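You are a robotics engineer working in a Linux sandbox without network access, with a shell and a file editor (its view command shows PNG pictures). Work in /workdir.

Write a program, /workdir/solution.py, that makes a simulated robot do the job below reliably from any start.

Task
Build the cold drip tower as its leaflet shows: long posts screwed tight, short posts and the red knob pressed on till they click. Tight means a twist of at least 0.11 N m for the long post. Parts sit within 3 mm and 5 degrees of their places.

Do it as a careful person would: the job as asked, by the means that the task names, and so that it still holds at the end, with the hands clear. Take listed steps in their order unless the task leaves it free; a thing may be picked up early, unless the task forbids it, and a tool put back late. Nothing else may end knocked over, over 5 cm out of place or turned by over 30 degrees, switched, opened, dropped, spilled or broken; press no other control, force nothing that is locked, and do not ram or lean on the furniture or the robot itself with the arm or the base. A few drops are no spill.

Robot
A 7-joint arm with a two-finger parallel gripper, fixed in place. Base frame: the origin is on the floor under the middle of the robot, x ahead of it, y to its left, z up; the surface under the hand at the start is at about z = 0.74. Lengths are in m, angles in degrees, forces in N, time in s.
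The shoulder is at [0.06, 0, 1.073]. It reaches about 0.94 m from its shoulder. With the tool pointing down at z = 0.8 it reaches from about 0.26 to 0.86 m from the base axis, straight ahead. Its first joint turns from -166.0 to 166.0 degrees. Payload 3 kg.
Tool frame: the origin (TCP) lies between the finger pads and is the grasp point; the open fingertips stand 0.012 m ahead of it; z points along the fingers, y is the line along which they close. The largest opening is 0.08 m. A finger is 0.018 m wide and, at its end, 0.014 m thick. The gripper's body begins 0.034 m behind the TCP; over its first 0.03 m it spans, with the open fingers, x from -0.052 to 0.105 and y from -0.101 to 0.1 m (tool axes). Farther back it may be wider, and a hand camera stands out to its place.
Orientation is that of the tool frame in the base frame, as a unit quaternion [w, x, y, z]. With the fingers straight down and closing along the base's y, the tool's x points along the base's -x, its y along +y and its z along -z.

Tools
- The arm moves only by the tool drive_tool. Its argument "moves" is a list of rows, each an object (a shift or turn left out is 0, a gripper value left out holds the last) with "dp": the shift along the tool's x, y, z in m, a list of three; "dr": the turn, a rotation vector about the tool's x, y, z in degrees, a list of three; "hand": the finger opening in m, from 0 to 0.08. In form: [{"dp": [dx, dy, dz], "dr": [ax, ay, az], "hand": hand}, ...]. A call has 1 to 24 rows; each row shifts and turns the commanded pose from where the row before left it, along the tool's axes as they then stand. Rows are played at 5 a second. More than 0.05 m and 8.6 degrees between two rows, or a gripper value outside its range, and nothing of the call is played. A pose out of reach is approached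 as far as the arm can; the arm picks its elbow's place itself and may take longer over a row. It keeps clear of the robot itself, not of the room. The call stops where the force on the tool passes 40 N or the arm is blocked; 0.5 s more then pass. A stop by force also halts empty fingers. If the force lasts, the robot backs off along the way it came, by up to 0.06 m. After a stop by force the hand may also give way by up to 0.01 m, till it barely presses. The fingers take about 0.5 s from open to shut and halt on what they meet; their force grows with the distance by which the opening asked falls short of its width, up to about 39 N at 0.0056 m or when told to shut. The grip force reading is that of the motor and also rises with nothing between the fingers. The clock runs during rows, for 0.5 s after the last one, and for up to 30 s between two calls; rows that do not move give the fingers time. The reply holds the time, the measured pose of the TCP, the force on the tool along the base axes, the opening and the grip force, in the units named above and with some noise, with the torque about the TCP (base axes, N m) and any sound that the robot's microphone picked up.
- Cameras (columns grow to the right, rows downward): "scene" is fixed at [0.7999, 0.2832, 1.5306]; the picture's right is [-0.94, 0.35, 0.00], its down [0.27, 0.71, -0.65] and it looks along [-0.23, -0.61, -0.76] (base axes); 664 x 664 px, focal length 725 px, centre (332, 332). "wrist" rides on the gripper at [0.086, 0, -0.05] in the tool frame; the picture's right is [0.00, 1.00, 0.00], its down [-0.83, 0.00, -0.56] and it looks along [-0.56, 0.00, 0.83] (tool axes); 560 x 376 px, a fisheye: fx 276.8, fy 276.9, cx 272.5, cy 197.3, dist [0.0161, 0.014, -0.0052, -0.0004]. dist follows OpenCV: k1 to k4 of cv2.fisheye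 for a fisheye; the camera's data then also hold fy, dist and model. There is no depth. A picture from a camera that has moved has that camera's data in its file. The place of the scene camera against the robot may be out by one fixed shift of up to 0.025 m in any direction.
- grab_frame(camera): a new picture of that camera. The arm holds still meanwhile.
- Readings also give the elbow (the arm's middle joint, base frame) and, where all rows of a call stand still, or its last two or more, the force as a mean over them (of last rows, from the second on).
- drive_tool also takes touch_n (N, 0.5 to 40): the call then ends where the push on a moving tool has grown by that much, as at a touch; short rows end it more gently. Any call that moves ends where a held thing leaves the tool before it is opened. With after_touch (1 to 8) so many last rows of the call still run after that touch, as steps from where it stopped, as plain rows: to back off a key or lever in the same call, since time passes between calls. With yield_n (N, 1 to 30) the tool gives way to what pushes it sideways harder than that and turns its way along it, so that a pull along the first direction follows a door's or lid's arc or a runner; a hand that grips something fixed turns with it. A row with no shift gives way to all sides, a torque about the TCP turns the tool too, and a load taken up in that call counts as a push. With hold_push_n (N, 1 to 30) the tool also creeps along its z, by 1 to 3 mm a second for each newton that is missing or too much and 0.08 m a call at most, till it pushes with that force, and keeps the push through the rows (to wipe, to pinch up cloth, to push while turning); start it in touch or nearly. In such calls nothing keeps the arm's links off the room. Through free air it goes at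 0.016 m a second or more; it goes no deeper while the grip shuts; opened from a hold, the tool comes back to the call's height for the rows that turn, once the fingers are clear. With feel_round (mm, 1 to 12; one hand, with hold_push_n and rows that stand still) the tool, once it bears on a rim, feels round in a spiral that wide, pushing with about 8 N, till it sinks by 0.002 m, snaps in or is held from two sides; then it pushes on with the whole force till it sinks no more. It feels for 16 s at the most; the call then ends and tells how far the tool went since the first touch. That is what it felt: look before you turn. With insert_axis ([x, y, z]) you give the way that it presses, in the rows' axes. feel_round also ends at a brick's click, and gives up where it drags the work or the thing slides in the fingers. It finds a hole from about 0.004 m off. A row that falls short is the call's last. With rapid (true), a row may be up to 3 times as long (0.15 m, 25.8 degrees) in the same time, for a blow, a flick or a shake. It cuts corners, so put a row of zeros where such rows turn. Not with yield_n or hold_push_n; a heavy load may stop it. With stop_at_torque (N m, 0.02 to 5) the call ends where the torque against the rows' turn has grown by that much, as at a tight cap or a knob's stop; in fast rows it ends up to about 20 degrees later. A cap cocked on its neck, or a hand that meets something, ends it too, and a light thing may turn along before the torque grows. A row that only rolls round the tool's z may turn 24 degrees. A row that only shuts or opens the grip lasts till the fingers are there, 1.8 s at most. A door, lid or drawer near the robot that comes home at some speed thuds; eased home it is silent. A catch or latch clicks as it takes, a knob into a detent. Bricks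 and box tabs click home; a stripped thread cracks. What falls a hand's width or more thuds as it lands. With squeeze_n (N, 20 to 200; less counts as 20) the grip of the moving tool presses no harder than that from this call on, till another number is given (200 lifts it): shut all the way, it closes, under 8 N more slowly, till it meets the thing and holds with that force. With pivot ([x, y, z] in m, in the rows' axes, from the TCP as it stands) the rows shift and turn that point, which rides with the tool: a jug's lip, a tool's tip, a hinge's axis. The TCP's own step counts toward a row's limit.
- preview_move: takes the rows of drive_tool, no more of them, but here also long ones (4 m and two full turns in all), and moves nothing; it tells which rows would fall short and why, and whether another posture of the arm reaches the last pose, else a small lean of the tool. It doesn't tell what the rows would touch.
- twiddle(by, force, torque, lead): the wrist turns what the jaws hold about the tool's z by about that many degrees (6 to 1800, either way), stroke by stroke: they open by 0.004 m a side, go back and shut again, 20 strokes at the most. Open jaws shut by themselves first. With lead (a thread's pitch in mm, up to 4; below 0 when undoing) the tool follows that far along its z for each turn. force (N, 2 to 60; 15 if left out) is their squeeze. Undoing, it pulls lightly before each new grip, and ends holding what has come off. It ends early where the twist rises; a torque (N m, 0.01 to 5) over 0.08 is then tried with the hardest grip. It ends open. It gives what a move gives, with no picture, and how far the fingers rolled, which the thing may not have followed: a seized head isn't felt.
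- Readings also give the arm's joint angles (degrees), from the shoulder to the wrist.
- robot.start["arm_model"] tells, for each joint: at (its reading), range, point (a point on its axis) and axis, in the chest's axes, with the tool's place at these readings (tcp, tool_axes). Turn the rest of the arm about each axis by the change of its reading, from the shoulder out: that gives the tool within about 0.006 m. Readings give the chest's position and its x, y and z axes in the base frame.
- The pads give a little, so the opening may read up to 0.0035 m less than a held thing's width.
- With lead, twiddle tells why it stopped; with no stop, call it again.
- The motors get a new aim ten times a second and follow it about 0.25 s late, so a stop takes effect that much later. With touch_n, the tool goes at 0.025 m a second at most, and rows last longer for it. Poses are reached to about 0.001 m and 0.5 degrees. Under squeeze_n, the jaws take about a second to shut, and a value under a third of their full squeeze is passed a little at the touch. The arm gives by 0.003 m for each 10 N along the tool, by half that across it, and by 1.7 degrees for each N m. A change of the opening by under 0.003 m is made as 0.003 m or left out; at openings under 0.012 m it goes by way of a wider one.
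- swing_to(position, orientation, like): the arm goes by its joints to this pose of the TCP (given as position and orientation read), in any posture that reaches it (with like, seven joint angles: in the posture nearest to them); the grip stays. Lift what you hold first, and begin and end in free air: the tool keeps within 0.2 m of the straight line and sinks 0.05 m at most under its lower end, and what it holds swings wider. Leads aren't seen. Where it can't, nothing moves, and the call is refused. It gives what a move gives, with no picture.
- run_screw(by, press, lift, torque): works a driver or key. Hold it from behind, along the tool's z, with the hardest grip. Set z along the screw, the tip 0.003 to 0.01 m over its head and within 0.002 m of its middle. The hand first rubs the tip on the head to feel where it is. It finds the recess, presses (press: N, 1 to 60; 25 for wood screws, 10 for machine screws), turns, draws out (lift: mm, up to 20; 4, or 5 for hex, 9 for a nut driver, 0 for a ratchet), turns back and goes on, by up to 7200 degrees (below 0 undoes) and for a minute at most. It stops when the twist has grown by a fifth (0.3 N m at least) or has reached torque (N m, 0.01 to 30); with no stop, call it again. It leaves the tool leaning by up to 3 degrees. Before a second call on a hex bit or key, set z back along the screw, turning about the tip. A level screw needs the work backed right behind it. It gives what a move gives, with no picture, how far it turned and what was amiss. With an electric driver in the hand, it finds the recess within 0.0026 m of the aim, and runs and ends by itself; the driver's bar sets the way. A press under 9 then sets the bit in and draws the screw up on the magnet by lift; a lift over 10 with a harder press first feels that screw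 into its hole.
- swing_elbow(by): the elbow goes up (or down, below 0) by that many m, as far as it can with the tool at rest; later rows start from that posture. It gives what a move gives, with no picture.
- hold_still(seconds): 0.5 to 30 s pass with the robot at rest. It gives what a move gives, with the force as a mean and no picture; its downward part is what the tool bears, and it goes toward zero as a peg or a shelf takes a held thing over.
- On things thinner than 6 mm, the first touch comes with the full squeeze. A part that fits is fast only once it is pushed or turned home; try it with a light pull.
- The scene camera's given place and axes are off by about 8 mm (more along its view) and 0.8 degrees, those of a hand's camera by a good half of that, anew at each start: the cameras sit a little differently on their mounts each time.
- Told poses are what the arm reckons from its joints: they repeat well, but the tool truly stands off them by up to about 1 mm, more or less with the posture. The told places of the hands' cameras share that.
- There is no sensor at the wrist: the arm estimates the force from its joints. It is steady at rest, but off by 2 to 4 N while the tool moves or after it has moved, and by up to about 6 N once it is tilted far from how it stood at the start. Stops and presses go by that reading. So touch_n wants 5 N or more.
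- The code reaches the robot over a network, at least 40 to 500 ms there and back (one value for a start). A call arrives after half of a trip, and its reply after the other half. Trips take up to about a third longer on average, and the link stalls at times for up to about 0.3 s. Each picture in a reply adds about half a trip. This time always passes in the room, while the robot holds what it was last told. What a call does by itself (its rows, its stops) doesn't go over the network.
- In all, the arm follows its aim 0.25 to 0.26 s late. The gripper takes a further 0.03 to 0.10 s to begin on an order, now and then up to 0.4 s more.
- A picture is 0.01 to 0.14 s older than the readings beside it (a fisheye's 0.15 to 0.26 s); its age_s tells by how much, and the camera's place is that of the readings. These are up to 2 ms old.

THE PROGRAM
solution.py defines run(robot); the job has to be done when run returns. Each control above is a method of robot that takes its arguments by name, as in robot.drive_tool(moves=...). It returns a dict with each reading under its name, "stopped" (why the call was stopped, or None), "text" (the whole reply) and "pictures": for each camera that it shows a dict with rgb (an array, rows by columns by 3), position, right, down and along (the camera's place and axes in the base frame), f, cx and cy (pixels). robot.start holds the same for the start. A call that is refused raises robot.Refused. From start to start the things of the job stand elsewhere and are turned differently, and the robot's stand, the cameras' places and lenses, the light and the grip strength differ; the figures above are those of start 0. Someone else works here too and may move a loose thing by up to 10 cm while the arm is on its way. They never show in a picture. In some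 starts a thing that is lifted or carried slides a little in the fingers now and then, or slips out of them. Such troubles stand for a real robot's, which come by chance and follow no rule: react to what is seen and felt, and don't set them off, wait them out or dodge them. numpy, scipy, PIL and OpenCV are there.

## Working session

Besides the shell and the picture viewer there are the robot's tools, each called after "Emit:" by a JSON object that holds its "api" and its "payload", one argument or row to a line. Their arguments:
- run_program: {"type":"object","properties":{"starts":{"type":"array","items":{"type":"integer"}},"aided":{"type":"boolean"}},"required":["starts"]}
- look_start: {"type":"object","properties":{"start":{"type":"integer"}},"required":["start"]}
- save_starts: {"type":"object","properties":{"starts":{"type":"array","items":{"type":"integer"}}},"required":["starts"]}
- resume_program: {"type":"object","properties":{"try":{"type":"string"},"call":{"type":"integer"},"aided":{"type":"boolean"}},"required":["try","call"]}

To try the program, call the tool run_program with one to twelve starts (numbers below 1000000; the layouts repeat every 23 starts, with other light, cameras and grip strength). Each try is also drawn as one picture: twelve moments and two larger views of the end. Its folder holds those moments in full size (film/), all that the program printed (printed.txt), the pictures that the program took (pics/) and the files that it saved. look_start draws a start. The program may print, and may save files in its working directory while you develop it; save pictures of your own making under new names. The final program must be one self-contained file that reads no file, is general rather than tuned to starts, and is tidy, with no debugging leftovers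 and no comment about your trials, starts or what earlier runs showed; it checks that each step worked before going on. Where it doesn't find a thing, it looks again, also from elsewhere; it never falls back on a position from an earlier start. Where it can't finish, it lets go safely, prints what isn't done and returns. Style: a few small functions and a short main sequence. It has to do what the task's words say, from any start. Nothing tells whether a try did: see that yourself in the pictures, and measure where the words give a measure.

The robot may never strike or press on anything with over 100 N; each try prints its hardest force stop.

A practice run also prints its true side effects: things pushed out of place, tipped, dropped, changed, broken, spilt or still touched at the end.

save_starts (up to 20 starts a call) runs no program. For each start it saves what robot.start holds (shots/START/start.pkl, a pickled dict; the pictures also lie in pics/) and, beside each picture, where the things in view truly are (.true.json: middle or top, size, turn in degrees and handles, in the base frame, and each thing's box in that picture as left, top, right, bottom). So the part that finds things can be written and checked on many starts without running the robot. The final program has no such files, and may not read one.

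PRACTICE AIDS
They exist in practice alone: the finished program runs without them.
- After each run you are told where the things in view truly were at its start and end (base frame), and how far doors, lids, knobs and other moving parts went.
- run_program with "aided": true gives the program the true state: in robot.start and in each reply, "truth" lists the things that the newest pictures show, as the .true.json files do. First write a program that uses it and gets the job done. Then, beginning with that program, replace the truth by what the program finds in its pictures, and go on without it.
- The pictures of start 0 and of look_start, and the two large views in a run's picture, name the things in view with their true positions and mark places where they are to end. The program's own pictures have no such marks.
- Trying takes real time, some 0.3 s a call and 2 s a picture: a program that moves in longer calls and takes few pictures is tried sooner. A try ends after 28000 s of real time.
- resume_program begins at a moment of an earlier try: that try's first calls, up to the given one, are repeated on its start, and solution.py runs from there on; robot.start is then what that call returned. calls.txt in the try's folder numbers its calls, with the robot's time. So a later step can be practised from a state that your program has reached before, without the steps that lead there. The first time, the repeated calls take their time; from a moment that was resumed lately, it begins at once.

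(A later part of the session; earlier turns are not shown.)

```bash
cd /workdir && cat src/a_model.py src/b_see.py
```

```text
"""Builds the cold drip tower of the leaflet.

Lengths are in mm and angles in degrees, except where they pass to or from the robot.
"""
from collections import Counter, namedtuple
from contextlib import suppress
from copy import copy
from functools import cached_property
from itertools import combinations, compress, product

import cv2
import numpy as np
from scipy.ndimage import maximum_filter1d
from scipy.optimize import least_squares
from scipy.spatial.transform import Rotation

TABLE = 740.0
LEVEL, UP = np.eye(3)[:2], np.eye(3)[2]
SHOULDER = np.array([60.0, 0.0, 1073.0])


class Trouble(Exception):
    """A step did not work."""


# ---------------------------------------------------------------- shapes

Solid = namedtuple("Solid", "round hx hy z0 z1 x y")
Ring = namedtuple("Ring", "r z x y", defaults=(0, 0))


def cyl(r, z0, z1, x=0, y=0):
    return Solid(True, r, r, z0, z1, x, y)


def box(hx, hy, z0, z1, x=0, y=0):
    return Solid(False, hx, hy, z0, z1, x, y)


def corners(d):
    return [(d, d), (-d, d), (-d, -d), (d, -d)]


LONG_AT, SHORT_AT = corners(51), corners(33)

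# Each kind of part: its solids, and further circles that show on it. The origin is under its middle.
SHAPES = {
    "base": ([box(68, 68, 6, 22), box(70, 70, 0, 6), cyl(33, 22, 36)] + [cyl(2.5, 22, 33, *c) for c in LONG_AT],
             [Ring(29, 36)]),
    "coaster": ([cyl(27.3, 0, 8.1)], [Ring(27.3, 0.8)]),
    "carafe": ([cyl(27, 0, 44), cyl(21, 56, 60)], [Ring(18.2, 59.8), Ring(27, 2.2)]),
    "collar": ([cyl(23, 6, 15), cyl(17, 0, 6)], []),
    "long post": ([cyl(10.9, 0, 105.2), cyl(4.2, 105.2, 117.4)], []),
    "large shelf": ([box(65, 65, 0, 10)] + [cyl(2.8, 10, 21, *c) for c in SHORT_AT],
                    [Ring(23.2, 10)] + [Ring(4.9, 10, *c) for c in LONG_AT]),
    "amber glass": ([cyl(27, 20, 56.4), cyl(22, 0, 20)], [Ring(24.2, 56), Ring(22, 1.5)]),
    "filter": ([cyl(18.3, 0, 5.7), cyl(3.9, 5.7, 42.4)], [Ring(18.3, 1)]),
    "spreader": ([cyl(27.1, 6, 15), cyl(22.6, 0, 6)], [Ring(24, 15)]),
    "short post": ([cyl(7.7, 0, 64.2), cyl(3.2, 64.2, 76.5)], []),
    "small shelf": ([box(44, 44, 0, 10)], [Ring(21.2, 10)] + [Ring(4, 10, *c) for c in SHORT_AT]),
    "blue glass": ([cyl(29, 16, 56), cyl(20, 0, 16)], [Ring(26.6, 56)]),
    "rod": ([cyl(3.4, 4, 71), cyl(1.7, 0, 4)], []),
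    "brass tip": ([cyl(3.4, 0, 7.3), cyl(2.8, 7.3, 8)], []),
    "lid": ([cyl(28.9, 6, 14), cyl(24.2, 0, 6)], [Ring(4.3, 14)]),
    "knob": ([cyl(10.9, 0, 14), cyl(9, 14, 16.1)], [Ring(3.6, 0)]),
    "stand": ([box(20, 20, 0, 5), cyl(10.6, 5, 26)], []),
    "leaflet front": ([box(150, 210, -0.1, 0, -150), box(146, 202, -0.1, 0, -146)], []),
}
# The heights at which a solid ends without a sharp edge.
ROUNDED = {("coaster", 0), ("carafe", 0), ("carafe", 44), ("carafe", 56), ("amber glass", 0), ("filter", 0),
           ("rod", 4), ("knob", 14), ("brass tip", 0)}


def turn(vector):
    return Rotation.from_rotvec(vector, degrees=True).as_matrix()


def turn_between(a, b):
    """The rotation vector that takes axes a to axes b, in the axes a."""
    return Rotation.from_matrix(a.T @ b).as_rotvec(degrees=True)


def heading(v):
    return float(np.degrees(np.arctan2(v[1], v[0])))


def azimuth(p):
    return heading(p[:2] - SHOULDER[:2])


def polar(angle, r, z):
    return turn(UP * angle) @ [r, 0, z] + SHOULDER * [1, 1, 0]


def length(v):
    return np.linalg.norm(v, axis=-1)


def skin(solids, spacing):
    """Points on the faces of the solids."""
    points = []
    for s in solids:
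        counts = [max(3, int(size / spacing) + 2) for size in (2 * s.hx, 2 * s.hy)] + [int((s.z1 - s.z0) / spacing) + 2]
        spans = [np.linspace(-1, 1, count) for count in counts]
        p = np.stack(np.meshgrid(*spans, indexing="ij"), -1).reshape(-1, 3)
        p = p[abs(p).max(1) == 1]
        if s.round:
            p[:, :2] *= (abs(p[:, :2]).max(1) / (length(p[:, :2]) + 1e-9))[:, None]
        points.append(p * [s.hx, s.hy, (s.z1 - s.z0) / 2] + [s.x, s.y, (s.z0 + s.z1) / 2])
    return np.vstack(points)


class Thing:
    """A rigid shape at a place."""

    def __init__(self, kind, pos, rot=None, solids=None):
        self.kind, self.pos = kind, np.array(pos, float)
        self.rot = np.eye(3) if rot is None else rot
        self.solids, self.rings = SHAPES.get(kind, (solids, []))
        self.round = self.solids[0].round

    def at(self, pos, rot=None):
        return Thing(self.kind, pos, self.rot if rot is None else rot, self.solids)

    def take_place(self, other):
        self.pos, self.rot = other.pos, other.rot

    def moved_with(self, old, new):
        """Carried along by something that goes from the old place to the new one."""
        spin = Rotation.from_matrix(new.rot @ old.rot.T).as_matrix()
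        return self.at(new.pos + spin @ (self.pos - old.pos), spin @ self.rot)

    def world(self, points):
        return np.asarray(points, float) @ self.rot.T + self.pos

    def local(self, points):
        return (points - self.pos) @ self.rot

    @property
    def height(self):
        return max(s.z1 for s in self.solids)

    @property
    def radius(self):
        return self.solids[0].hx * (1 if self.round else 1.42)

    @property
    def middle(self):
        return self.world(UP * self.height / 2)

    @property
    def lean(self):
        return float(np.degrees(np.arccos(np.clip(self.rot[2, 2], -1, 1))))

    @property
    def fallen(self):
        return self.lean > 45

    @property
    def points(self):
        return self.world(skin(self.solids, 9))

    @property
    def bottom(self):
        return self.points[:, 2].min()

    @property
    def inverted(self):
        return self.lean > 135

    def flipped(self):
        """Turned over, with its main solid where it was."""
        return self.at(self.world(UP * (self.solids[0].z0 + self.solids[0].z1)), self.rot * [1, -1, -1])

    def spun(self, angle):
        return self.nudged(np.r_[0, 0, 0, 0, 0, angle])

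    def nudged(self, step):
        """Shifted by step[:3] and turned about its middle by step[3:]."""
        spin = turn(step[3:])
        return self.at(self.middle + spin @ (self.pos - self.middle) + step[:3], spin @ self.rot)

    def distance(self, points):
        """How far the points are from the shape; below zero inside it."""
        p, best = self.local(points), np.inf
        for s in self.solids:
            x, y = abs(p[..., 0] - s.x), abs(p[..., 1] - s.y)
            gaps = [np.hypot(x, y) - s.hx] if s.round else [x - s.hx, y - s.hy]
            gaps = np.array(gaps + [np.maximum(s.z0 - p[..., 2], p[..., 2] - s.z1)])
            outside = np.sqrt((np.maximum(gaps, 0) ** 2).sum(0))
            best = np.minimum(best, outside + np.minimum(gaps.max(0), 0))
        return best

    def hides(self, eye, points, margin):
        """Which points the shape, grown by the margin, hides from the eye."""
        start = self.local(eye)
        way = self.local(points) - start + 1e-9
        hidden = np.zeros(way.shape[:-1], bool)
        for s in self.solids:
            low = np.array([s.x - s.hx, s.y - s.hy, s.z0]) - margin
            high = np.array([s.x + s.hx, s.y + s.hy, s.z1]) + margin
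            a, b = (low - start) / way, (high - start) / way
            enter, leave = np.minimum(a, b).max(-1), np.maximum(a, b).min(-1)
            if s.round:
                off = start[:2] - (s.x, s.y)
                flat = (way[..., :2] ** 2).sum(-1)
                mid = -(way[..., :2] @ off) / flat
                half = np.sqrt(np.maximum(mid ** 2 - (off @ off - (s.hx + margin) ** 2) / flat, 0))
                enter, leave = np.maximum(enter, mid - half), np.minimum(leave, mid + half)
            hidden |= np.maximum(enter, 0) < np.minimum(leave, 1)
        return hidden

    def curves(self, eye, spacing):
        """The edges and outlines as seen from the eye: chains of points in the thing's own axes."""
        def line(a, b):
            return np.linspace(a, b, int(length(np.subtract(a, b)) / spacing) + 2)

        def circle(r, z, x, y):
            a = np.linspace(0, 2 * np.pi, max(9, int(6.3 * r / spacing)))
            return np.c_[x + r * np.cos(a), y + r * np.sin(a), z + 0 * a]

        eye, chains = self.local(eye), [circle(*ring) for ring in self.rings]
        for s in self.solids:
            if s.round:
                chains += [circle(s.hx, z, s.x, s.y) for z in (s.z0, s.z1) if (self.kind, z) not in ROUNDED]
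                off = eye[:2] - (s.x, s.y)
                spread = np.arccos(min(1, s.hx / (length(off) + 1e-9)))
                for a in np.arctan2(off[1], off[0]) + np.array([-spread, spread]):
                    x, y = s.x + s.hx * np.cos(a), s.y + s.hx * np.sin(a)
                    chains.append(line((x, y, s.z0), (x, y, s.z1)))
            else:
                for z, (i, (u, v)) in product((s.z0, s.z1), enumerate(corners(1))):
                    a, b = corners(1)[i - 1]
                    chains.append(line((s.x + u * s.hx, s.y + v * s.hy, z), (s.x + a * s.hx, s.y + b * s.hy, z)))
        return chains


FITTINGS = [box(12, 15, -88, -51, -41), box(19, 14, -76, -40, 87), box(25, 7, -100, -66, 55), cyl(55, -260, -110)]


def hand_shape(opening):
    """The gripper's body and its fingers, in the tool's axes."""
    solids = [box(20, 101, -62, -35), box(31, 103, -110, -62)]
    for side in (-1, 1):
        y = side * opening / 2
        solids += [box(9.5, 7, -10, 12, 0, y + side * 7), box(10.5, 7, -20, -10, 0, y + side * 14),
                   box(10.5, 7, -35, -20, 0, y + side * 19)]
    return solids


# ---------------------------------------------------------------- pictures

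def sample(image, uv):
    """The image's values at the pixel places uv, of any shape."""
    flat = uv.reshape(-1, 2).astype(np.float32)
    padded = np.resize(flat, (len(flat) // 1024 + 1, 1024, 2))
    values = cv2.remap(image, padded, None, cv2.INTER_LINEAR, borderMode=cv2.BORDER_REPLICATE)
    return values.reshape(-1, *image.shape[2:])[:len(flat)].reshape(uv.shape[:-1] + image.shape[2:])


def edge_flow(tone, grain=None):
    """At each pixel, the direction of the edge as a vector of twice its angle; short where the edge is faint."""
    gx, gy = (cv2.Sobel(tone, cv2.CV_32F, i, 1 - i) / 8 for i in (1, 0))
    xx, xy, yy = (np.einsum("ijk,ijk->ij", a, b) for a, b in ((gx, gx), (gx, gy), (gy, gy)))
    grain = grain or float(np.sqrt(np.median(xx + yy))) + 0.004
    return np.dstack([xx - yy, 2 * xy]) / (xx + yy + (2.5 * grain) ** 2)[..., None]


class View:
    """A picture of the wrist camera, with where the camera and the hand stood."""

    def __init__(self, picture, tool, tool_axes, opening):
        self.rgb = np.asarray(picture["rgb"], np.uint8)
        self.focal = np.array([picture["f"], picture["fy"]])
        self.centre = np.array([picture["cx"], picture["cy"]])
        self.lens = np.r_[np.asarray(picture["dist"], float)[::-1], 1.0]
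        self.eye = np.array(picture["position"]) * 1000
        self.axes = Rotation.from_matrix(np.c_[picture["right"], picture["down"], picture["along"]]).as_matrix()
        self.hand = Thing("hand", tool, tool_axes, hand_shape(opening))
        self.tone = np.log(cv2.GaussianBlur(self.rgb.astype(np.float32), (0, 0), 0.7) + 25)
        middle = self.tone[20:-60:3, 60:-60:3].reshape(-1, 3)
        greyest = np.argsort(np.ptp(middle, axis=1))[:len(middle) // 4]
        grey = np.ptp(middle - np.median(middle[greyest], 0), axis=1) < 0.06
        self.tone -= np.median(middle[grey] - middle[grey, 1:2], 0) + np.median(middle[grey, 1])
        self.flow = edge_flow(self.tone)

    def correct(self, error):
        """Shifts and turns the camera in its own axes; a seventh number raises it."""
        self.eye, self.axes = self.eye + self.axes @ error[:3] + UP * sum(error[6:]), self.axes @ turn(error[3:6])

    def project(self, points):
        q = (points - self.eye) @ self.axes
        r = np.hypot(q[..., 0], q[..., 1]) + 1e-9
        angle = np.arctan2(r, q[..., 2])
        return self.centre + self.focal * q[..., :2] * (angle * np.polyval(self.lens, np.minimum(angle, 1.4) ** 2) / r)[..., None]

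    def rays(self, uv):
        """Unit rays through pixels, in the camera's axes."""
        m = (uv - self.centre) / self.focal
        angle = r = length(m) + 1e-9
        for _ in range(5):
            angle = r / np.polyval(self.lens, angle ** 2)
        return np.concatenate([m * (np.sin(angle) / r)[..., None], np.cos(angle)[..., None]], -1)

    def inside(self, uv):
        size = np.array(self.rgb.shape[1::-1])
        return (uv > 4).all(-1) & (uv < size - 5).all(-1) & (length((uv - self.centre) / self.focal) < 1.07)

    @cached_property
    def open_area(self):
        """A picture that is 1 where the lens shows something other than the hand."""
        uv = np.dstack(np.meshgrid(*map(np.arange, self.rgb.shape[1::-1])))[::4, ::4] + 1.5
        clear = self.inside(uv) & ~self.hand.hides(self.eye, self.eye + 200 * self.rays(uv) @ self.axes.T, 4)
        return cv2.resize(clear.astype(np.float32), None, fx=4, fy=4)

    def sees(self, points, others):
        """Which of the points show in the picture, past the hand and the other things."""
        seen = self.inside(self.project(points))
        for other in [self.hand] + list(others):
            if seen.any():
                seen[seen] = ~other.hides(self.eye, points[seen], 0.6 if other is self.hand else -0.2)
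        return seen

    def outline(self, thing, others, spacing=3.0):
        """The thing's visible edge points in its own axes, and their normals in the picture."""
        if (thing.middle - self.eye) @ self.axes[:, 2] < 0.25 * length(thing.middle - self.eye):
            return np.zeros((0, 3)), np.zeros((0, 2))
        step = spacing * length(thing.middle - self.eye) / self.focal[0]
        chains = thing.curves(self.eye, step)
        starts, own = np.vstack([c[:-1] for c in chains]), np.vstack([c[1:] for c in chains])
        ahead = np.vstack([np.vstack([c[2:], c[1] if length(c[0] - c[-1]) < 1e-6 else c[-1]]) for c in chains])
        points = thing.world(own)
        along = self.project(thing.world(ahead)) - self.project(thing.world(starts))
        seen = self.sees(points, [thing] + others) & (length(along) > 0.8)
        self.ids = np.concatenate([[i] * (len(c) - 1) for i, c in enumerate(chains)])[seen]  #DEV
        along = along[seen] / length(along[seen])[:, None]
        return own[seen], np.c_[-along[:, 1], along[:, 0]]

    def without(self, things):
        """The same view, with the edges that the things account for faded."""
        view, kept = copy(self), np.ones(self.rgb.shape[:2], np.float32)
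        for thing in things:
            own, _ = self.outline(thing, neighbours(thing, things), 1.5)
            columns, rows = self.project(thing.world(own)).round().astype(int).T
            kept[rows, columns] = 0.3
        view.flow = self.flow * cv2.erode(kept, np.ones((3, 3)))[..., None]
        return view

    def edge_offsets(self, uv, normals, reach):
        """How far along each normal the nearest clear edge lies, and how clear it is (0 to 1)."""
        steps = np.arange(-reach - 2, reach + 2.1, 0.5)
        tones = sample(self.tone, uv[:, None] + steps[:, None] * normals[:, None])
        slope = length(tones[:, 2:] - tones[:, :-2])
        left, mid, right, steps = slope[:, :-2], slope[:, 1:-1], slope[:, 2:], steps[2:-2]
        peaks = np.sqrt(mid) * ((mid >= left) & (mid > right)) * np.exp(-(steps / reach) ** 2)
        best = np.arange(len(uv)), peaks.argmax(1)
        a, b, c = left[best], mid[best], right[best]
        offsets = steps[best[1]] + np.clip(0.25 * (c - a) / (2 * b - a - c + 1e-9), -0.25, 0.25)
        agree = self.agreement(uv + offsets[:, None] * normals, normals)
        return offsets, np.clip(agree, 0, 1) * (peaks[best] > 0)

    def agreement(self, uv, normals):
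        """Near 1 where the picture has an edge across the normal; 0 on average elsewhere."""
        x, y = normals[..., 0], normals[..., 1]
        flow = sample(self.flow, uv)
        return flow[..., 0] * (x * x - y * y) + flow[..., 1] * 2 * x * y


Fit = namedtuple("Fit", "thing score count")
NOTHING = Fit(None, 0.0, 0)
FLAT = (30, 30, 0.01, 0.01, 0.01, 20)


def lattice(reach, step, *axes):
    """Shifts up to the reach along each of the axes."""
    span = np.arange(-(reach // step), reach // step + 1) * step
    return np.array(list(product(span, repeat=len(axes)))) @ axes


def slide(guesses, views, others, shifts):
    """Of the guesses, each with any of the shifts, the one whose outline best meets the edges of the pictures."""
    best = -np.inf, guesses[0]
    for guess in guesses:
        total, count = np.zeros(len(shifts)), 20
        for view in views:
            own, normals = view.outline(guess, others, 5.0)
            if len(own):
                total += view.agreement(view.project(guess.world(own) + shifts[:, None]), normals).sum(1)
                count += len(own)
        if total.max() / count > best[0] and total.any():
            best = total.max() / count, guess.at(guess.pos + shifts[total.argmax()])
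    return best[1]


def edge_rows(thing, view, others, reach):
    """One row for each edge point: how it moves with the thing (6), how far off it is, how clear it is."""
    own, normals = view.outline(thing, others)
    if not len(own):
        return np.zeros((0, 8))
    uv = view.project(thing.world(own))
    slopes = np.column_stack([((view.project(thing.nudged(step).world(own)) - uv) * normals).sum(1) / 0.05
                              for step in np.eye(6) * 0.05])
    if thing.round:
        slopes[:, 3:] -= np.outer(slopes[:, 3:] @ thing.rot[:, 2], thing.rot[:, 2])
    return np.column_stack([slopes, *view.edge_offsets(uv, normals, reach)])


def solve(slopes, offsets, clear, freedom, moved, scale):
    """A robust least-squares step, held back by the freedom of each unknown."""
    step, prior = np.zeros(len(moved)), np.diag(1 / np.square(freedom, dtype=float))
    for _ in range(4):
        weights = clear / (1 + ((offsets - slopes @ step) / scale) ** 2)
        step = np.linalg.solve(slopes.T * weights @ slopes + prior, slopes.T @ (weights * offsets) - prior @ moved)
    return step


def refine(thing, views, others, freedom=FLAT, reaches=(3, 2.5, 2, 1.5, 1.5)):
    """Fits the thing's outline to the edges. The freedom tells how far it may shift and turn."""
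    moved = np.zeros(6)
    for reach in reaches:
        rows = np.vstack([edge_rows(thing, view, others, reach) for view in views] + [np.zeros((0, 8))])
        if not len(rows):
            return Fit(thing, 0.0, 0)
        slopes, offsets, clear = rows[:, :6], rows[:, 6], rows[:, 7]
        step = solve(slopes, offsets, clear, freedom, moved, 0.35 * reach)
        thing, moved = thing.nudged(step), moved + step
    return Fit(thing, float(np.mean(clear * np.exp(-(offsets - slopes @ step) ** 2))), len(rows))


# ---------------------------------------------------------------- the camera's mounting

def match_features(views):
    """Pairs of rays to the same spot: the two views' numbers and the two rays in the camera's axes."""
    sift, found, pairs = cv2.SIFT_create(contrastThreshold=0.015), [], []
    for view in views:
        spots, marks = sift.detectAndCompute(cv2.cvtColor(view.rgb, cv2.COLOR_RGB2GRAY), None)
        uv = np.array([spot.pt for spot in spots]) - 0.25
        keep = sample(view.open_area, uv) > 0.99
        found.append((view.rays(uv[keep]), marks[keep]))
    for i, j in combinations(range(len(views)), 2):
        for near in cv2.BFMatcher().knnMatch(found[i][1], found[j][1], k=2):
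            if len(near) == 2 and near[0].distance < 0.75 * near[1].distance:
                pairs.append(np.r_[i, j, found[i][0][near[0].queryIdx], found[j][0][near[0].trainIdx]])
    return np.array(pairs)


def intersect(views, pairs, error):
    """Where the paired rays meet, by how many pixels they miss, and whether they meet plausibly."""
    axes = np.array([view.axes for view in views])
    eyes, axes = np.array([view.eye for view in views]) + axes @ error[:3], axes @ turn(error[3:])
    i, j = pairs[:, :2].astype(int).T
    a, b = np.einsum("nij,nj->ni", axes[i], pairs[:, 2:5]), np.einsum("nij,nj->ni", axes[j], pairs[:, 5:])
    gap, normal = eyes[j] - eyes[i], np.cross(a, b)
    sine = length(normal) + 1e-9
    s, t = ((np.cross(gap, ray) * normal).sum(1) / sine ** 2 for ray in (b, a))
    points = eyes[i] + a * s[:, None]
    miss = (gap * normal).sum(1) / sine / np.hypot(s, t) * views[0].focal[0]
    return points, miss, (np.minimum(s, t) > 110) & (s < 800) & (sine > 0.12) & (points[:, 2] > TABLE - 40)


def error_from_features(views, pairs):
    """The camera's shift and turn on its mount, roughly."""
    error = np.zeros(6)
    _, miss, sound = intersect(views, pairs, error)
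    pairs = pairs[sound & (abs(miss) < 20)]
    for scale in (4, 1, 0.4):
        error = least_squares(lambda e: np.r_[intersect(views, pairs, e)[1], e[:3] / 40], error,
                              loss="cauchy", f_scale=scale).x
    return error


def error_from_edges(views, things, reach):
    """What is left of the camera's error, from one fit of all things in all views."""
    blocks, size = [], 7 + 6 * len(views) + 3 * len(things)
    for (i, view), (j, thing) in product(enumerate(views), enumerate(things)):
        rows = edge_rows(thing, view, neighbours(thing, things), reach)
        lever = np.cross(thing.middle - view.eye, view.axes.T).T * np.pi / 180
        block = np.zeros((len(rows), size + 2))
        block[:, :6] = np.c_[-rows[:, :3] @ view.axes, rows[:, :3] @ lever - rows[:, 3:6] @ view.axes]
        block[:, 6] = -rows[:, 2]
        block[:, 7 + 6 * i:13 + 6 * i] = block[:, :6]
        block[:, 7 + 6 * len(views) + 3 * j + np.arange(3)] = rows[:, [0, 1, 5]]
        block[:, size:] = rows[:, 6:]
        blocks.append(block)
    rows = np.vstack(blocks)
    freedom = [9] * 7 + [0.15, 0.15, 0.15, 0.015, 0.015, 0.015] * len(views) + [5] * (3 * len(things))
    step = solve(rows[:, :size], rows[:, size], rows[:, -1] / 4, freedom, np.zeros(size), 0.35 * reach)
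    for thing, (x, y, yaw) in zip(things, step[7 + 6 * len(views):].reshape(-1, 3)):
        thing.take_place(thing.nudged(np.r_[x, y, 0, 0, 0, yaw]))
    return step[:7]


def neighbours(thing, things):
    return [t for t in things if t is not thing and length(t.pos[:2] - thing.pos[:2]) < 110 + t.radius + thing.radius]
```

```bash
cd /workdir && cat src/c_find.py src/d_arm.py
```

```text
# ---------------------------------------------------------------- finding the parts

# Colours against the table's, as logarithms: the ranges of red over green, blue over green, and green.
WALNUT = (0.10, 0.28), (-0.24, -0.06), (-0.85, -0.05)
BEECH = (0.15, 0.26), (-0.38, -0.24), (-0.60, 0.05)
PALE = (0.14, 0.25), (-0.36, -0.23), (-0.15, 0.40)
BRASS = (0.10, 0.25), (-0.75, -0.24), (-0.70, 0.30)
PIN = (0.14, 0.31), (-0.90, -0.55), (-0.75, 0.30)
AMBER = (0.22, 0.45), (-0.45, -0.22), (-0.75, -0.30)
GREEN = (-0.50, -0.14), (-0.30, -0.08), (-0.45, 0.20)
BLUE = (-0.35, -0.12), (0.13, 0.38), (-0.60, 0.00)
RED = (0.55, 1.30), (-0.15, 0.15), (-1.20, -0.20)
BLACK = (-0.05, 0.05), (-0.04, 0.07), (-1.50, -0.60)
WHITE = (-0.03, 0.04), (-0.04, 0.06), (0.22, 0.80)
STEEL = (-0.03, 0.03), (0.0, 0.07), (-0.70, 0.80)
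GREY = (-0.03, 0.04), (-0.04, 0.04), (-0.35, 0.30)
TAPE = (0.10, 0.24), (-0.90, -0.40), (-0.05, 0.45)
CLEAR = (-0.10, -0.045), (-0.05, 0.0), (-0.15, 0.25)

# How each kind shows: how many there are, the colour, the heights and radii between which it lies, a clear rim.
Look = namedtuple("Look", "count colour heights inner outer rim")
LOOKS = {
    "base": Look(1, WALNUT, [15], 42, 62, Ring(33, 36)),
    "large shelf": Look(1, WALNUT, [8], 26, 62, Ring(23, 8)),
    "small shelf": Look(1, WALNUT, [8], 24, 42, Ring(21, 8)),
    "long post": Look(4, BEECH, [15, 56, 95], 0, 8, None),
    "short post": Look(4, BLACK, [8, 36, 56], 0, 5, None),
    "rod": Look(1, BRASS, [42, 56, 68], 0, 2, None),
    "knob": Look(1, RED, [8], 0, 8, None),
    "amber glass": Look(1, AMBER, [36], 0, 22, Ring(27, 56)),
    "blue glass": Look(1, BLUE, [36], 0, 24, Ring(29, 56)),
    "collar": Look(1, GREEN, [15], 6, 20, Ring(23, 15)),
    "lid": Look(1, PALE, [15], 8, 26, Ring(29, 15)),
    "coaster": Look(1, PALE, [8], 0, 25, Ring(27, 8)),
    "filter": Look(1, WHITE, [4], 8, 16, Ring(18, 4)),
    "spreader": Look(1, STEEL, [15], 0, 24, Ring(26.5, 15)),
    "carafe": Look(1, CLEAR, [36], 0, 22, Ring(20, 60)),
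    "stand": Look(0, STEEL, [4], 12, 18, None),
    "brass tip": Look(0, PIN, [1, 5], 0, 2, None),
}
ROD_FOOT = 6.0
# The kinds that can topple, and how far they then lean.
TOPPLED = {"long post": [90], "short post": [90], "rod": [90], "knob": [90], "amber glass": [76, 90],
           "blue glass": [61, 90], "carafe": [90], "filter": [111]}


def likeness(tones, colour):
    """How well the tones agree with a colour, from 0 to 1."""
    red, green, blue = np.moveaxis(tones, -1, 0)
    off = sum(((value - np.clip(value, *span)) / width) ** 2 for value, span, width
              in zip((red - green, blue - green, green), colour, (0.03, 0.03, 0.1)))
    return 1 / (1 + off * off)


class Overhead:
    """The pictures, laid out on level planes over a square round the centre."""
    STEP = 2.5
    X, Y = np.meshgrid(*[np.arange(-28, 29) * STEP] * 2)

    def __init__(self, views, centre, reach):
        span = np.arange(-reach, reach + 1, self.STEP)
        self.grid = np.dstack(np.meshgrid(span + centre[0], span + centre[1], centre[2])).astype(np.float32)
        self.views, self.layers = views, {}

    def mean(self, height, measure):
        """The mean over the views of a measure of their tones on the plane at that height."""
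        if height not in self.layers:
            self.layers[height] = [self.lay_out(view, self.grid + np.float32(UP * height)) for view in self.views]
        total, weights = 0, 0.15
        for layer in self.layers[height]:
            tones, weight = layer[..., :3].astype(np.float32), layer[..., 3:].astype(np.float32)
            total, weights = total + np.atleast_3d(measure(tones)) * weight, weights + weight
        return total / weights

    @staticmethod
    def lay_out(view, points):
        uv = view.project(points)
        weight = sample(view.open_area, uv) * np.minimum(1, (330 / length(points - view.eye)) ** 4)
        return np.dstack([sample(view.tone, uv), weight]).astype(np.float16)

    @staticmethod
    def peaks(score):
        tops = score * (score >= cv2.dilate(score, np.ones((13, 13))))
        return np.unravel_index(np.argsort(-tops, axis=None)[:30], score.shape)

    def standing(self, kind):
        """Upright things of that kind at the places that look most like it, the best first."""
        look, x, y = LOOKS[kind], self.X, self.Y
        r = np.hypot(x, y) + 1e-6
        disc = (r >= look.inner) & (r <= look.outer + 1)
        colour = np.mean([self.mean(z, lambda tones: likeness(tones, look.colour)) for z in look.heights], 0)
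        around = abs(r - look.outer - 9) < 3
        score = cv2.filter2D(colour, -1, disc / disc.sum() - (0 if look.rim else around / around.sum()))
        if look.rim:
            ring = np.exp(-((r - look.rim.r) / 2) ** 2)
            flow = self.mean(look.rim.z, lambda tones: edge_flow(tones, 0.012))
            score *= sum(cv2.filter2D(flow[..., i], -1, ring * k / r ** 2 / ring.sum())
                         for i, k in enumerate((x * x - y * y, 2 * x * y))) + 0.05
        return [Thing(kind, p + UP * ROD_FOOT * (kind == "rod")) for p in self.grid[self.peaks(score)]]

    def lying(self, kind, lean):
        """The same for toppled things, each either way round."""
        shape = Thing(kind, np.zeros(3), turn([0, lean, 0]))
        shape = shape.at(-shape.middle)
        height = -shape.bottom
        colour = self.mean(height, lambda tones: likeness(tones, LOOKS[kind].colour))
        scores = []
        for yaw in range(0, 180, 6):
            gaps = shape.distance(np.dstack([self.X, self.Y, 0 * self.X]) @ turn(UP * yaw))
            inside, around = gaps < 0, abs(gaps - 7) < 3
            scores.append(cv2.filter2D(colour, -1, inside / inside.sum() - 0.5 * around / around.sum()))
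        best = self.peaks(np.max(scores, 0))
        return [shape.nudged(np.r_[p + UP * height, 0, 0, yaw + flip])
                for p, yaw in zip(self.grid[best], 6 * np.argmax(scores, 0)[best]) for flip in (0, 180)]


def colour_match(thing, views, others):
    """How well the pictures show the thing's colour where it should be, from 0 to 1."""
    look = LOOKS[thing.kind]
    steps = np.arange(40)
    r = np.sqrt(np.linspace(look.inner ** 2, look.outer ** 2, 40))
    heights = np.minimum(np.resize(look.heights, 40), thing.height - 1)
    points, values = thing.world(np.c_[r * np.cos(2.4 * steps), r * np.sin(2.4 * steps), heights]), [[0]]
    for view in views:
        match = likeness(sample(view.tone, view.project(points)), look.colour)
        for board in [other for other in others if look.colour is CLEAR and not other.round]:
            shows_through = board.hides(view.eye, 3 * points - 2 * view.eye, 0)
            match[shows_through] = match[shows_through].clip(0.35)
        values.append(match[view.sees(points, others)])
    return float(np.concatenate(values).mean())


def nearest_views(thing, views):
    views = [view for view in views if view.sees(thing.middle[None], []).any()] or views
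    return sorted(views, key=lambda view: length(view.eye - thing.middle))[:5]


def examine(guess, views, others, reach=4, swing=45, trust=0.0):
    """Fits a thing that rests near the guess. The score weighs its edges and, the less the trust, its colour."""
    views, others = nearest_views(guess, views), neighbours(guess, others)
    turns = lattice(0 if guess.round and not guess.fallen else swing, 130 / max(guess.radius, guess.height / 2), 1)
    guesses = [guess.spun(angle) for angle in turns]
    fit = refine(slide(guesses, views[:3], others, lattice(reach, 1.2, *LEVEL)), views, others)
    return weigh(fit, views, others, trust)


def weigh(fit, views, others, trust):
    """Weighs the score of the edges by the colour. Clear glass has faint edges; a post's pin tells its ends apart."""
    thing = fit.thing
    weight = min(1, trust + 1.5 * colour_match(thing, views, others)) * (1.4 if LOOKS[thing.kind].colour is CLEAR else 1)
    if thing.fallen and any(other.distance(thing.points).min() < -4 for other in others):
        weight *= 0.8
    if thing.fallen and thing.kind.endswith("post"):
        weight *= 0.8 + 0.3 * colour_match(tip_of(thing), views, others)
    return fit._replace(score=fit.score * weight)


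def tip_of(thing):
    return Thing("brass tip", thing.world(UP * (thing.height - 8)), thing.rot)


def recognise(part, view, others, reach=8):
    """Fits a part that should be where it was last known to be."""
    return examine(part, [view], [other for other in others if other is not part], reach, 0.75 * reach, 0.5)


def search(kind, overhead, others, count, barred=()):
    """The best fit for a part that stands or lies on the plane, outside the barred places."""
    fits = []
    for guesses in [overhead.standing(kind)] + [overhead.lying(kind, lean) for lean in TOPPLED.get(kind, [])]:
        for guess in [g for g in guesses if all(other.distance(g.middle) > 1 for other in [*others, *barred])][:count]:
            slender = guess.height > 8 * guess.radius
            fits.append(examine(guess, overhead.views, others, *((16, 8 if slender else 90) if guess.fallen else ())))
    return best_settled(fits, overhead.views, others)


def best_settled(fits, views, others, trust=0.0):
    fits = sorted(fits, key=lambda fit: -fit.score)[:3]
    return max((settle(fit, views, others, trust) for fit in fits), key=lambda fit: fit.score, default=NOTHING)


def fit_freely(guess, views, others, trust=0.0):
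    views, others = nearest_views(guess, views), neighbours(guess, others)
    return weigh(refine(guess, views, others, (9,) * 6, (9, 9, 7, 7, 5, 4, 3, 2, 1.5)), views, others, trust)


def settle(fit, views, others, trust=0.0):
    """Lets the fit rise, lean and turn over, if that suits the pictures clearly better."""
    def merit(free):
        turned_over = 1 if free.thing.kind in ("coaster", "large shelf", "small shelf") else 0.04
        return free.score - free.thing.inverted * turned_over - 0.1 * np.clip(TABLE - 2 - free.thing.bottom, 0, 3)

    free = max((fit_freely(guess, views, others, trust) for guess in (fit.thing, fit.thing.flipped())), key=merit)
    return free if len(views) > 1 and merit(free) > merit(fit) + 0.08 else fit


def tumbled(kind, views, others, centre):
    """Guesses for a part that may lean on anything: a swarm of poses creeps to where all pictures show its colour."""
    def coloured(points):
        colour, seen = np.moveaxis(sum(sample(m, view.project(points)) for m, view in zip(maps, views)), -1, 0)
        return (colour / (seen + 0.5)) ** 2

    def merit(points):
        taken = [points[..., 2] < TABLE - 1] + [other.distance(points) < -1 for other in others]
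        return coloured(points) - 2 * np.any(taken, 0)

    maps = [np.dstack([cv2.GaussianBlur(likeness(view.tone, LOOKS[kind].colour), (0, 0), 1.5) * view.open_area,
                       view.open_area]) for view in views]
    others = [other for other in others if length(other.pos[:2] - centre[:2]) < 260]
    shape, chance = Thing(kind, np.zeros(3)), np.random.default_rng(0)
    own = chance.choice(skin(shape.solids, 3) - shape.middle, 70)
    spots = centre + chance.uniform(-1, 1, (200000, 3)) * 150
    spots = spots[np.argsort(-coloured(spots))[:20000]]
    pos, rot, best = spots[np.argsort(-merit(spots))[:int(shape.radius * 20)]], np.zeros((250, 3, 3)), np.full(250, -9.0)
    pos, rot[:] = chance.choice(pos, 250), np.eye(3)
    for size in np.geomspace(30, 1, 170):
        new_pos = pos + chance.normal(0, size / 3, (250, 3))
        new_rot = turn(chance.normal(0, 2 * size, (250, 3))) @ rot
        score = merit(new_pos[:, None] + own @ new_rot.transpose(0, 2, 1)).mean(1)
        up = score > best
        pos[up], rot[up], best[up] = new_pos[up], new_rot[up], score[up]
    tumbled.best = np.sort(best)[::-1]  #DEV
    return [shape.at(pos[i] - rot[i] @ shape.middle, rot[i]) for i in np.argsort(-best)]


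def overlap(a, b):
    return length(a.pos[:2] - b.pos[:2]) < a.solids[0].hx + b.solids[0].hx - 3


def find(kinds, overhead, known):
    """The best fits for the kinds listed (a kind may come more than once) that keep clear of the known things."""
    fits, found, wanted = [], [], list(kinds)
    for kind in dict.fromkeys(kinds):
        guesses = [g for g in overhead.standing(kind) if not any(overlap(g, k) for k in known)]
        fits += [examine(guess, overhead.views, known) for guess in guesses[:LOOKS[kind].count + 4]]
    find.fits = fits  #DEV
    for fit in sorted(fits, key=lambda f: -f.score):
        taken = known + [f.thing for f in found]
        if fit.thing.kind in wanted and not any(overlap(fit.thing, other) for other in taken):
            wanted.remove(fit.thing.kind)
            found.append(fit)
    return found


def find_leaflet(points, views):
    """The leaning leaflet and its prop, as a fan of sheets: from the spots printed on its front, then from its edges."""
    lean, best = 30.0, np.zeros(len(points), bool)
    for yaw in azimuth(np.median(points, 0)) + np.arange(-70, 70.0):
        depth = points @ turn(UP * yaw) @ turn([0, lean, 0])[:, 0]
        on = abs(depth - np.median(depth)) < 4
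        if on.sum() > best.sum():
            best, facing = on, turn(UP * yaw)
    if best.sum() < 30:
        raise Trouble("the leaflet is not to be seen")
    x, y, z = (points[best] @ facing).T
    ridge = [np.median(x + (TABLE + 265 - z) * np.tan(np.radians(lean))), np.percentile(y, [0.4, 99.6]).mean(), TABLE + 265]
    front = Thing("leaflet front", facing @ ridge, facing @ turn([0, lean - 90, 0]))
    front = slide([front.spun(angle) for angle in range(-2, 3)], views, [], lattice(18, 0.5, facing[:, 1]))
    front = refine(front, views, [], (1, 2, 0.01, 0.01, 0.01, 0.5)).thing
    return [Thing("leaflet", front.pos, front.rot @ turn([0, 90 - lean + angle, 0]), [box(15, 212, -306, 0, 14)])
            for angle in (lean, 18, 6)]


class Patches:
    """Marked patches of the table, taken as solid up to a height."""

    def __init__(self, overhead, marked, height):
        marked = cv2.morphologyEx(marked.astype(np.uint8), cv2.MORPH_OPEN, np.ones((5, 5)))
        self.gaps = cv2.distanceTransform(1 - marked, cv2.DIST_L2, 5) * overhead.STEP
        self.corner, self.top = overhead.grid[0, 0, :2], TABLE + height

    def distance(self, points):
        gaps = sample(self.gaps, (points[..., :2] - self.corner) / Overhead.STEP)
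        return np.maximum(gaps, points[..., 2] - self.top)


def find_clutter(overhead, things):
    """Apart from the known things: where the table is not seen to be free, where it is taped, and what is tall on it."""
    def bare(tones):
        return likeness(tones, GREY) * np.exp(-cv2.blur(length(edge_flow(tones, 0.02)), (7, 7)) / 0.25)

    gaps = np.min([thing.distance(overhead.grid + UP * 20) for thing in things], 0)
    low, high, seen, tape = (overhead.mean(z, measure)[..., 0] for z, measure in (
        (4, bare), (56, bare), (56, np.ones_like), (4, lambda tones: cv2.blur(likeness(tones, TAPE), (15, 15)))))
    return (Patches(overhead, (gaps > 30) & (tape < 0.1) & (low < 0.25), 300), Patches(overhead, tape > 0.2, 20),
            Patches(overhead, (gaps > 55) & (seen > 0.4) & (tape < 0.1) & (np.maximum(high, low) < 0.15 * seen), 65))


# ---------------------------------------------------------------- the arm

Pose = namedtuple("Pose", "pos rot")
DOWN = np.diag([-1.0, 1.0, -1.0])
UPPER_ARM, FOREARM, STRETCH, CEILING = 326.6, 392.7, 715.5, 1125.0
CAMERA, CAMERA_AXIS = np.array([86.0, 0.0, -50.0]), np.array([-0.56, 0.0, 0.83])


def frame(yaw, tilt=0.0):
    """Tool axes: pointing down, turned by yaw, then tilted so that the camera's side rises."""
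    return turn(UP * yaw) @ DOWN @ turn([0, tilt, 0])


def raised(pose, by):
    return Pose(pose.pos + UP * by, pose.rot)


def tilt_of(pose):
    return float(np.degrees(np.arccos(np.clip(-pose.rot[2, 2], -1, 1))))


def to_coordinates(pose):
    """A pose as azimuth, reach, height, roll and two leans. Straight lines in these suit the arm's joints."""
    angle = azimuth(pose.pos)
    roll, *leans = Rotation.from_matrix(turn(UP * -angle) @ pose.rot @ DOWN).as_euler("zyx", degrees=True)
    return np.r_[angle, length(pose.pos[:2] - SHOULDER[:2]), pose.pos[2], (roll + 135) % 360 - 135, leans]


def from_coordinates(c):
    return Pose(polar(*c[:3]), turn(UP * c[0]) @ Rotation.from_euler("zyx", c[3:], degrees=True).as_matrix() @ DOWN)


def way_between(a, b, step):
    """Poses that lead from a to b, at most a step and 7.5 degrees apart."""
    p, q = to_coordinates(a), to_coordinates(b)
    d = q - p
    shift = length([np.radians(d[0]) * max(p[1], q[1]), d[1], d[2]])
    spin = np.hypot(abs(d[0] + d[3]) + abs(d[0]) / 2, 1.3 * length(d[4:]))
    count = int(max(shift / step, spin / 7.5)) + 1
    return [from_coordinates(p + d * (i + 1) / count) for i in range(count)]


class Arm:
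    """The robot, with its latest readings."""

    def __init__(self, robot):
        self.robot, self.camera_errors, self.bumps, self.clicked = robot, [], [], False
        self.note(robot.start)

    def note(self, reply):
        w, x, y, z = reply["orientation"]
        self.pose = Pose(np.array(reply["position"]) * 1000, Rotation.from_quat([x, y, z, w]).as_matrix())
        self.width, self.reply = reply["grip_width"] * 1000, reply
        self.clicked |= any(sound in str(reply.get("heard")) for sound in ("snap", "click"))

    def call(self, control, **arguments):
        try:
            self.note(getattr(self.robot, control)(**arguments))
        except self.robot.Refused as refusal:
            raise Trouble(f"the robot refused a move ({refusal})") from refusal
        log_call(self, control, arguments)  #DEV

    def follow(self, way, **options):
        """Drives through the poses; tells whether it came to their end."""
        for first in range(0, len(way), 24):
            poses = [self.pose] + way[first:first + 24]
            rows = [{"dp": (a.rot.T @ (b.pos - a.pos) / 1000).round(6).tolist(),
                     "dr": turn_between(a.rot, b.rot).round(3).tolist()} for a, b in zip(poses, poses[1:])]
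            self.call("drive_tool", moves=rows, **options)
            if self.reply["stopped"] or length(self.pose.pos - poses[-1].pos) > 8:
                return False
        return True

    def move(self, *poses, step=35.0, still=0):
        """Drives through free air by way of the poses; more slowly where the way leads down."""
        way = [pose for a, b in zip((self.pose,) + poses, poses)
               for pose in way_between(a, b, min(step, 15) if b.pos[2] < a.pos[2] - 5 else step)]
        came = self.follow(way + way[-1:] * still)
        if not came and not self.reply["stopped"] and length(self.pose.pos - way[-1].pos) < 30:
            came = self.follow(way_between(self.pose, way[-1], 10))
        if not came:
            why = self.reply["stopped"] or "out of reach"
            if "left the tool" in why:
                raise Trouble("a part has slipped from the fingers")
            self.bumps.append(Bump(*self.pose))
            raise Trouble(f"the arm did not get through ({why})")

    def elbow_aside(self):
        return abs(self.reply["joint angles"][2])

    def reset_posture(self):
        """Swings the upper arm back into the upright plane through the hand, which stays where it is."""
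        like = [azimuth(self.pose.pos), 6, 0, 108, 0, 65, -45]
        self.call("swing_to", position=self.reply["position"], orientation=self.reply["orientation"], like=like)

    def feel_to(self, pose, force=6.0):
        """Goes slowly toward the pose, and stops at a touch."""
        self.follow(way_between(self.pose, pose, max(2.0, length(pose.pos - self.pose.pos) / 23)), touch_n=force)

    def press(self, force):
        """Pushes straight down. The joints give outward under that load, so the aim leans toward the robot."""
        way = turn(UP * azimuth(self.pose.pos)) @ [-4, 0, -26]
        self.feel_to(Pose(self.pose.pos + way, self.pose.rot), force)

    def jaws(self, opening):
        for _ in range(2):
            self.call("drive_tool", moves=[{"hand": float(np.clip(opening, 0, 80)) / 1000}, {}], squeeze_n=60)
            if not self.reply["stopped"]:
                return

    def look(self):
        view = View(self.robot.grab_frame(camera="wrist")["pictures"]["wrist"], *self.pose, self.width)
        for error in self.camera_errors:
            view.correct(error)
        log_view(view)  #DEV
        return view


# ---------------------------------------------------------------- keeping clear

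class Bump(Pose):
    """A pose in which the arm was held up, by something that the pictures did not show."""

    def distance(self, points):
        return np.full(points.shape[:-1], np.inf)

    def near(self, pose):
        return length(pose.pos - self.pos) < 35 and length(turn_between(pose.rot, self.rot)) < 22


def hand_points(opening):
    solids = hand_shape(opening)
    return np.vstack([skin(solids[:2] + FITTINGS, 17), skin(solids[2:], 9)])


def wrist_place(pose):
    flange = pose.pos - 210 * pose.rot[:, 2]
    outward = np.cross(pose.rot[:, 2], np.cross(flange - SHOULDER, pose.rot[:, 2]))
    return flange - 88 * outward / length(outward)


def stretch(pose):
    return length(wrist_place(pose) - SHOULDER)


def wrist_bend(pose):
    """How much more steeply the hand points down than the forearm. Near 0 two joints line up, and the arm swings about."""
    wrist = wrist_place(pose) - SHOULDER
    cosine = (wrist @ wrist + FOREARM ** 2 - UPPER_ARM ** 2) / (2 * length(wrist) * FOREARM)
    upright = turn(UP * heading(wrist))[:, ::2]
    return heading(wrist @ upright) - np.degrees(np.arccos(min(1, cosine))) - 12 - heading(pose.rot[:, 2] @ upright)


def strain(pose):
    """Above 0 near the end of the arm's reach or of its wrist's roll, above 1 beyond it."""
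    return max(0, stretch(pose) - STRETCH + 8, abs(to_coordinates(pose)[3] - 45) - 151) / 8


def reachable(pose):
    return strain(pose) < 1 and stretch(pose) > 230 and pose.pos[2] < CEILING and wrist_place(pose)[2] > TABLE + 108


def clearance(poses, points, obstacles):
    """For each pose, the least gap between the obstacles and the points (in the tool's axes) or the forearm."""
    hands = np.array([points @ pose.rot.T + pose.pos for pose in poses])
    wrists = np.array([wrist_place(pose) for pose in poses])[:, None]
    forearms = wrists + np.linspace(0, 0.5, 7)[:, None] * (SHOULDER + UP * 100 - wrists)
    left = np.cross(UP, wrists - SHOULDER)
    forearms = np.hstack([forearms, forearms[:, :4] + 65 * left / length(left)[..., None] + UP * 20])
    gaps = np.full(len(poses), 99.0)
    for obstacle in obstacles:
        if isinstance(obstacle, Bump):
            gaps[[obstacle.near(pose) for pose in poses]] = -1
        gaps = np.minimum(gaps, obstacle.distance(forearms).min(1) - 75)
        near = obstacle.distance(hands[:, ::12]).min(1) < 90
        if near.any():
            gaps[near] = np.minimum(gaps[near], obstacle.distance(hands[near]).min(1))
    return gaps


def best_pose(poses, points, obstacles, least, roll=45.0, headroom=60):
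    """Of the poses that the hand can come down to, the one with most room, least lean and a roll near the given one."""
    poses = [p for p in poses if reachable(p) and reachable(raised(p, headroom))
             and (points @ p.rot[2]).min() + p.pos[2] > TABLE - 2]
    if not poses:
        return None
    gaps = np.min([clearance([raised(p, by) for p in poses], points, obstacles) for by in (0, 22, 45, 70, 100, 130)], 0)
    c = np.array([to_coordinates(p) for p in poses])
    merit = np.minimum(gaps, 18) - 0.012 * abs(c[:, 3] - roll) - 0.15 * length(c[:, 4:]) - 100 * (gaps < least)
    merit += 0.05 * c[:, 4] - [6 * strain(p) + 12 * abs(p.rot[2, 1]) + 0.3 * max(0, 12 - wrist_bend(p)) for p in poses]
    best_pose.gap = gaps[merit.argmax()]  #DEV
    return poses[merit.argmax()] if gaps.max() >= least else None


def within_reach(pose):
    """The pose, drawn toward the robot as far as it takes."""
    c = to_coordinates(pose)
    c[2] = min(c[2], CEILING)
    while stretch(from_coordinates(c)) > STRETCH:
        c[1] -= 4
    return from_coordinates(c)


def route(start, goal, points, obstacles, floor):
    """A way from start to goal that keeps above the floor, off the table, and over what stands between them."""
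    across = [start] + way_between(start, goal, 25)
    lowest = [TABLE + 22 - min((points @ p.rot[2]).min(), (wrist_place(p) - p.pos)[2] - 95) for p in across[1:-1]]
    heights = np.r_[start.pos[2], np.maximum(lowest, min(start.pos[2], goal.pos[2])), goal.pos[2]].clip(floor)

    def lifted(i):
        return within_reach(raised(across[i], heights[i] - across[i].pos[2]))

    tight = np.arange(1, len(across) - 1)
    while len(tight) and heights.max() < CEILING:
        tight = tight[clearance([lifted(i) for i in tight], points, obstacles) < 22]
        heights[tight] += 15
    heights = maximum_filter1d(heights, 3)
    heights = np.minimum(np.maximum.accumulate(heights), np.maximum.accumulate(heights[::-1])[::-1])
    return [lifted(i) for i in range(len(across))] + [goal]
```

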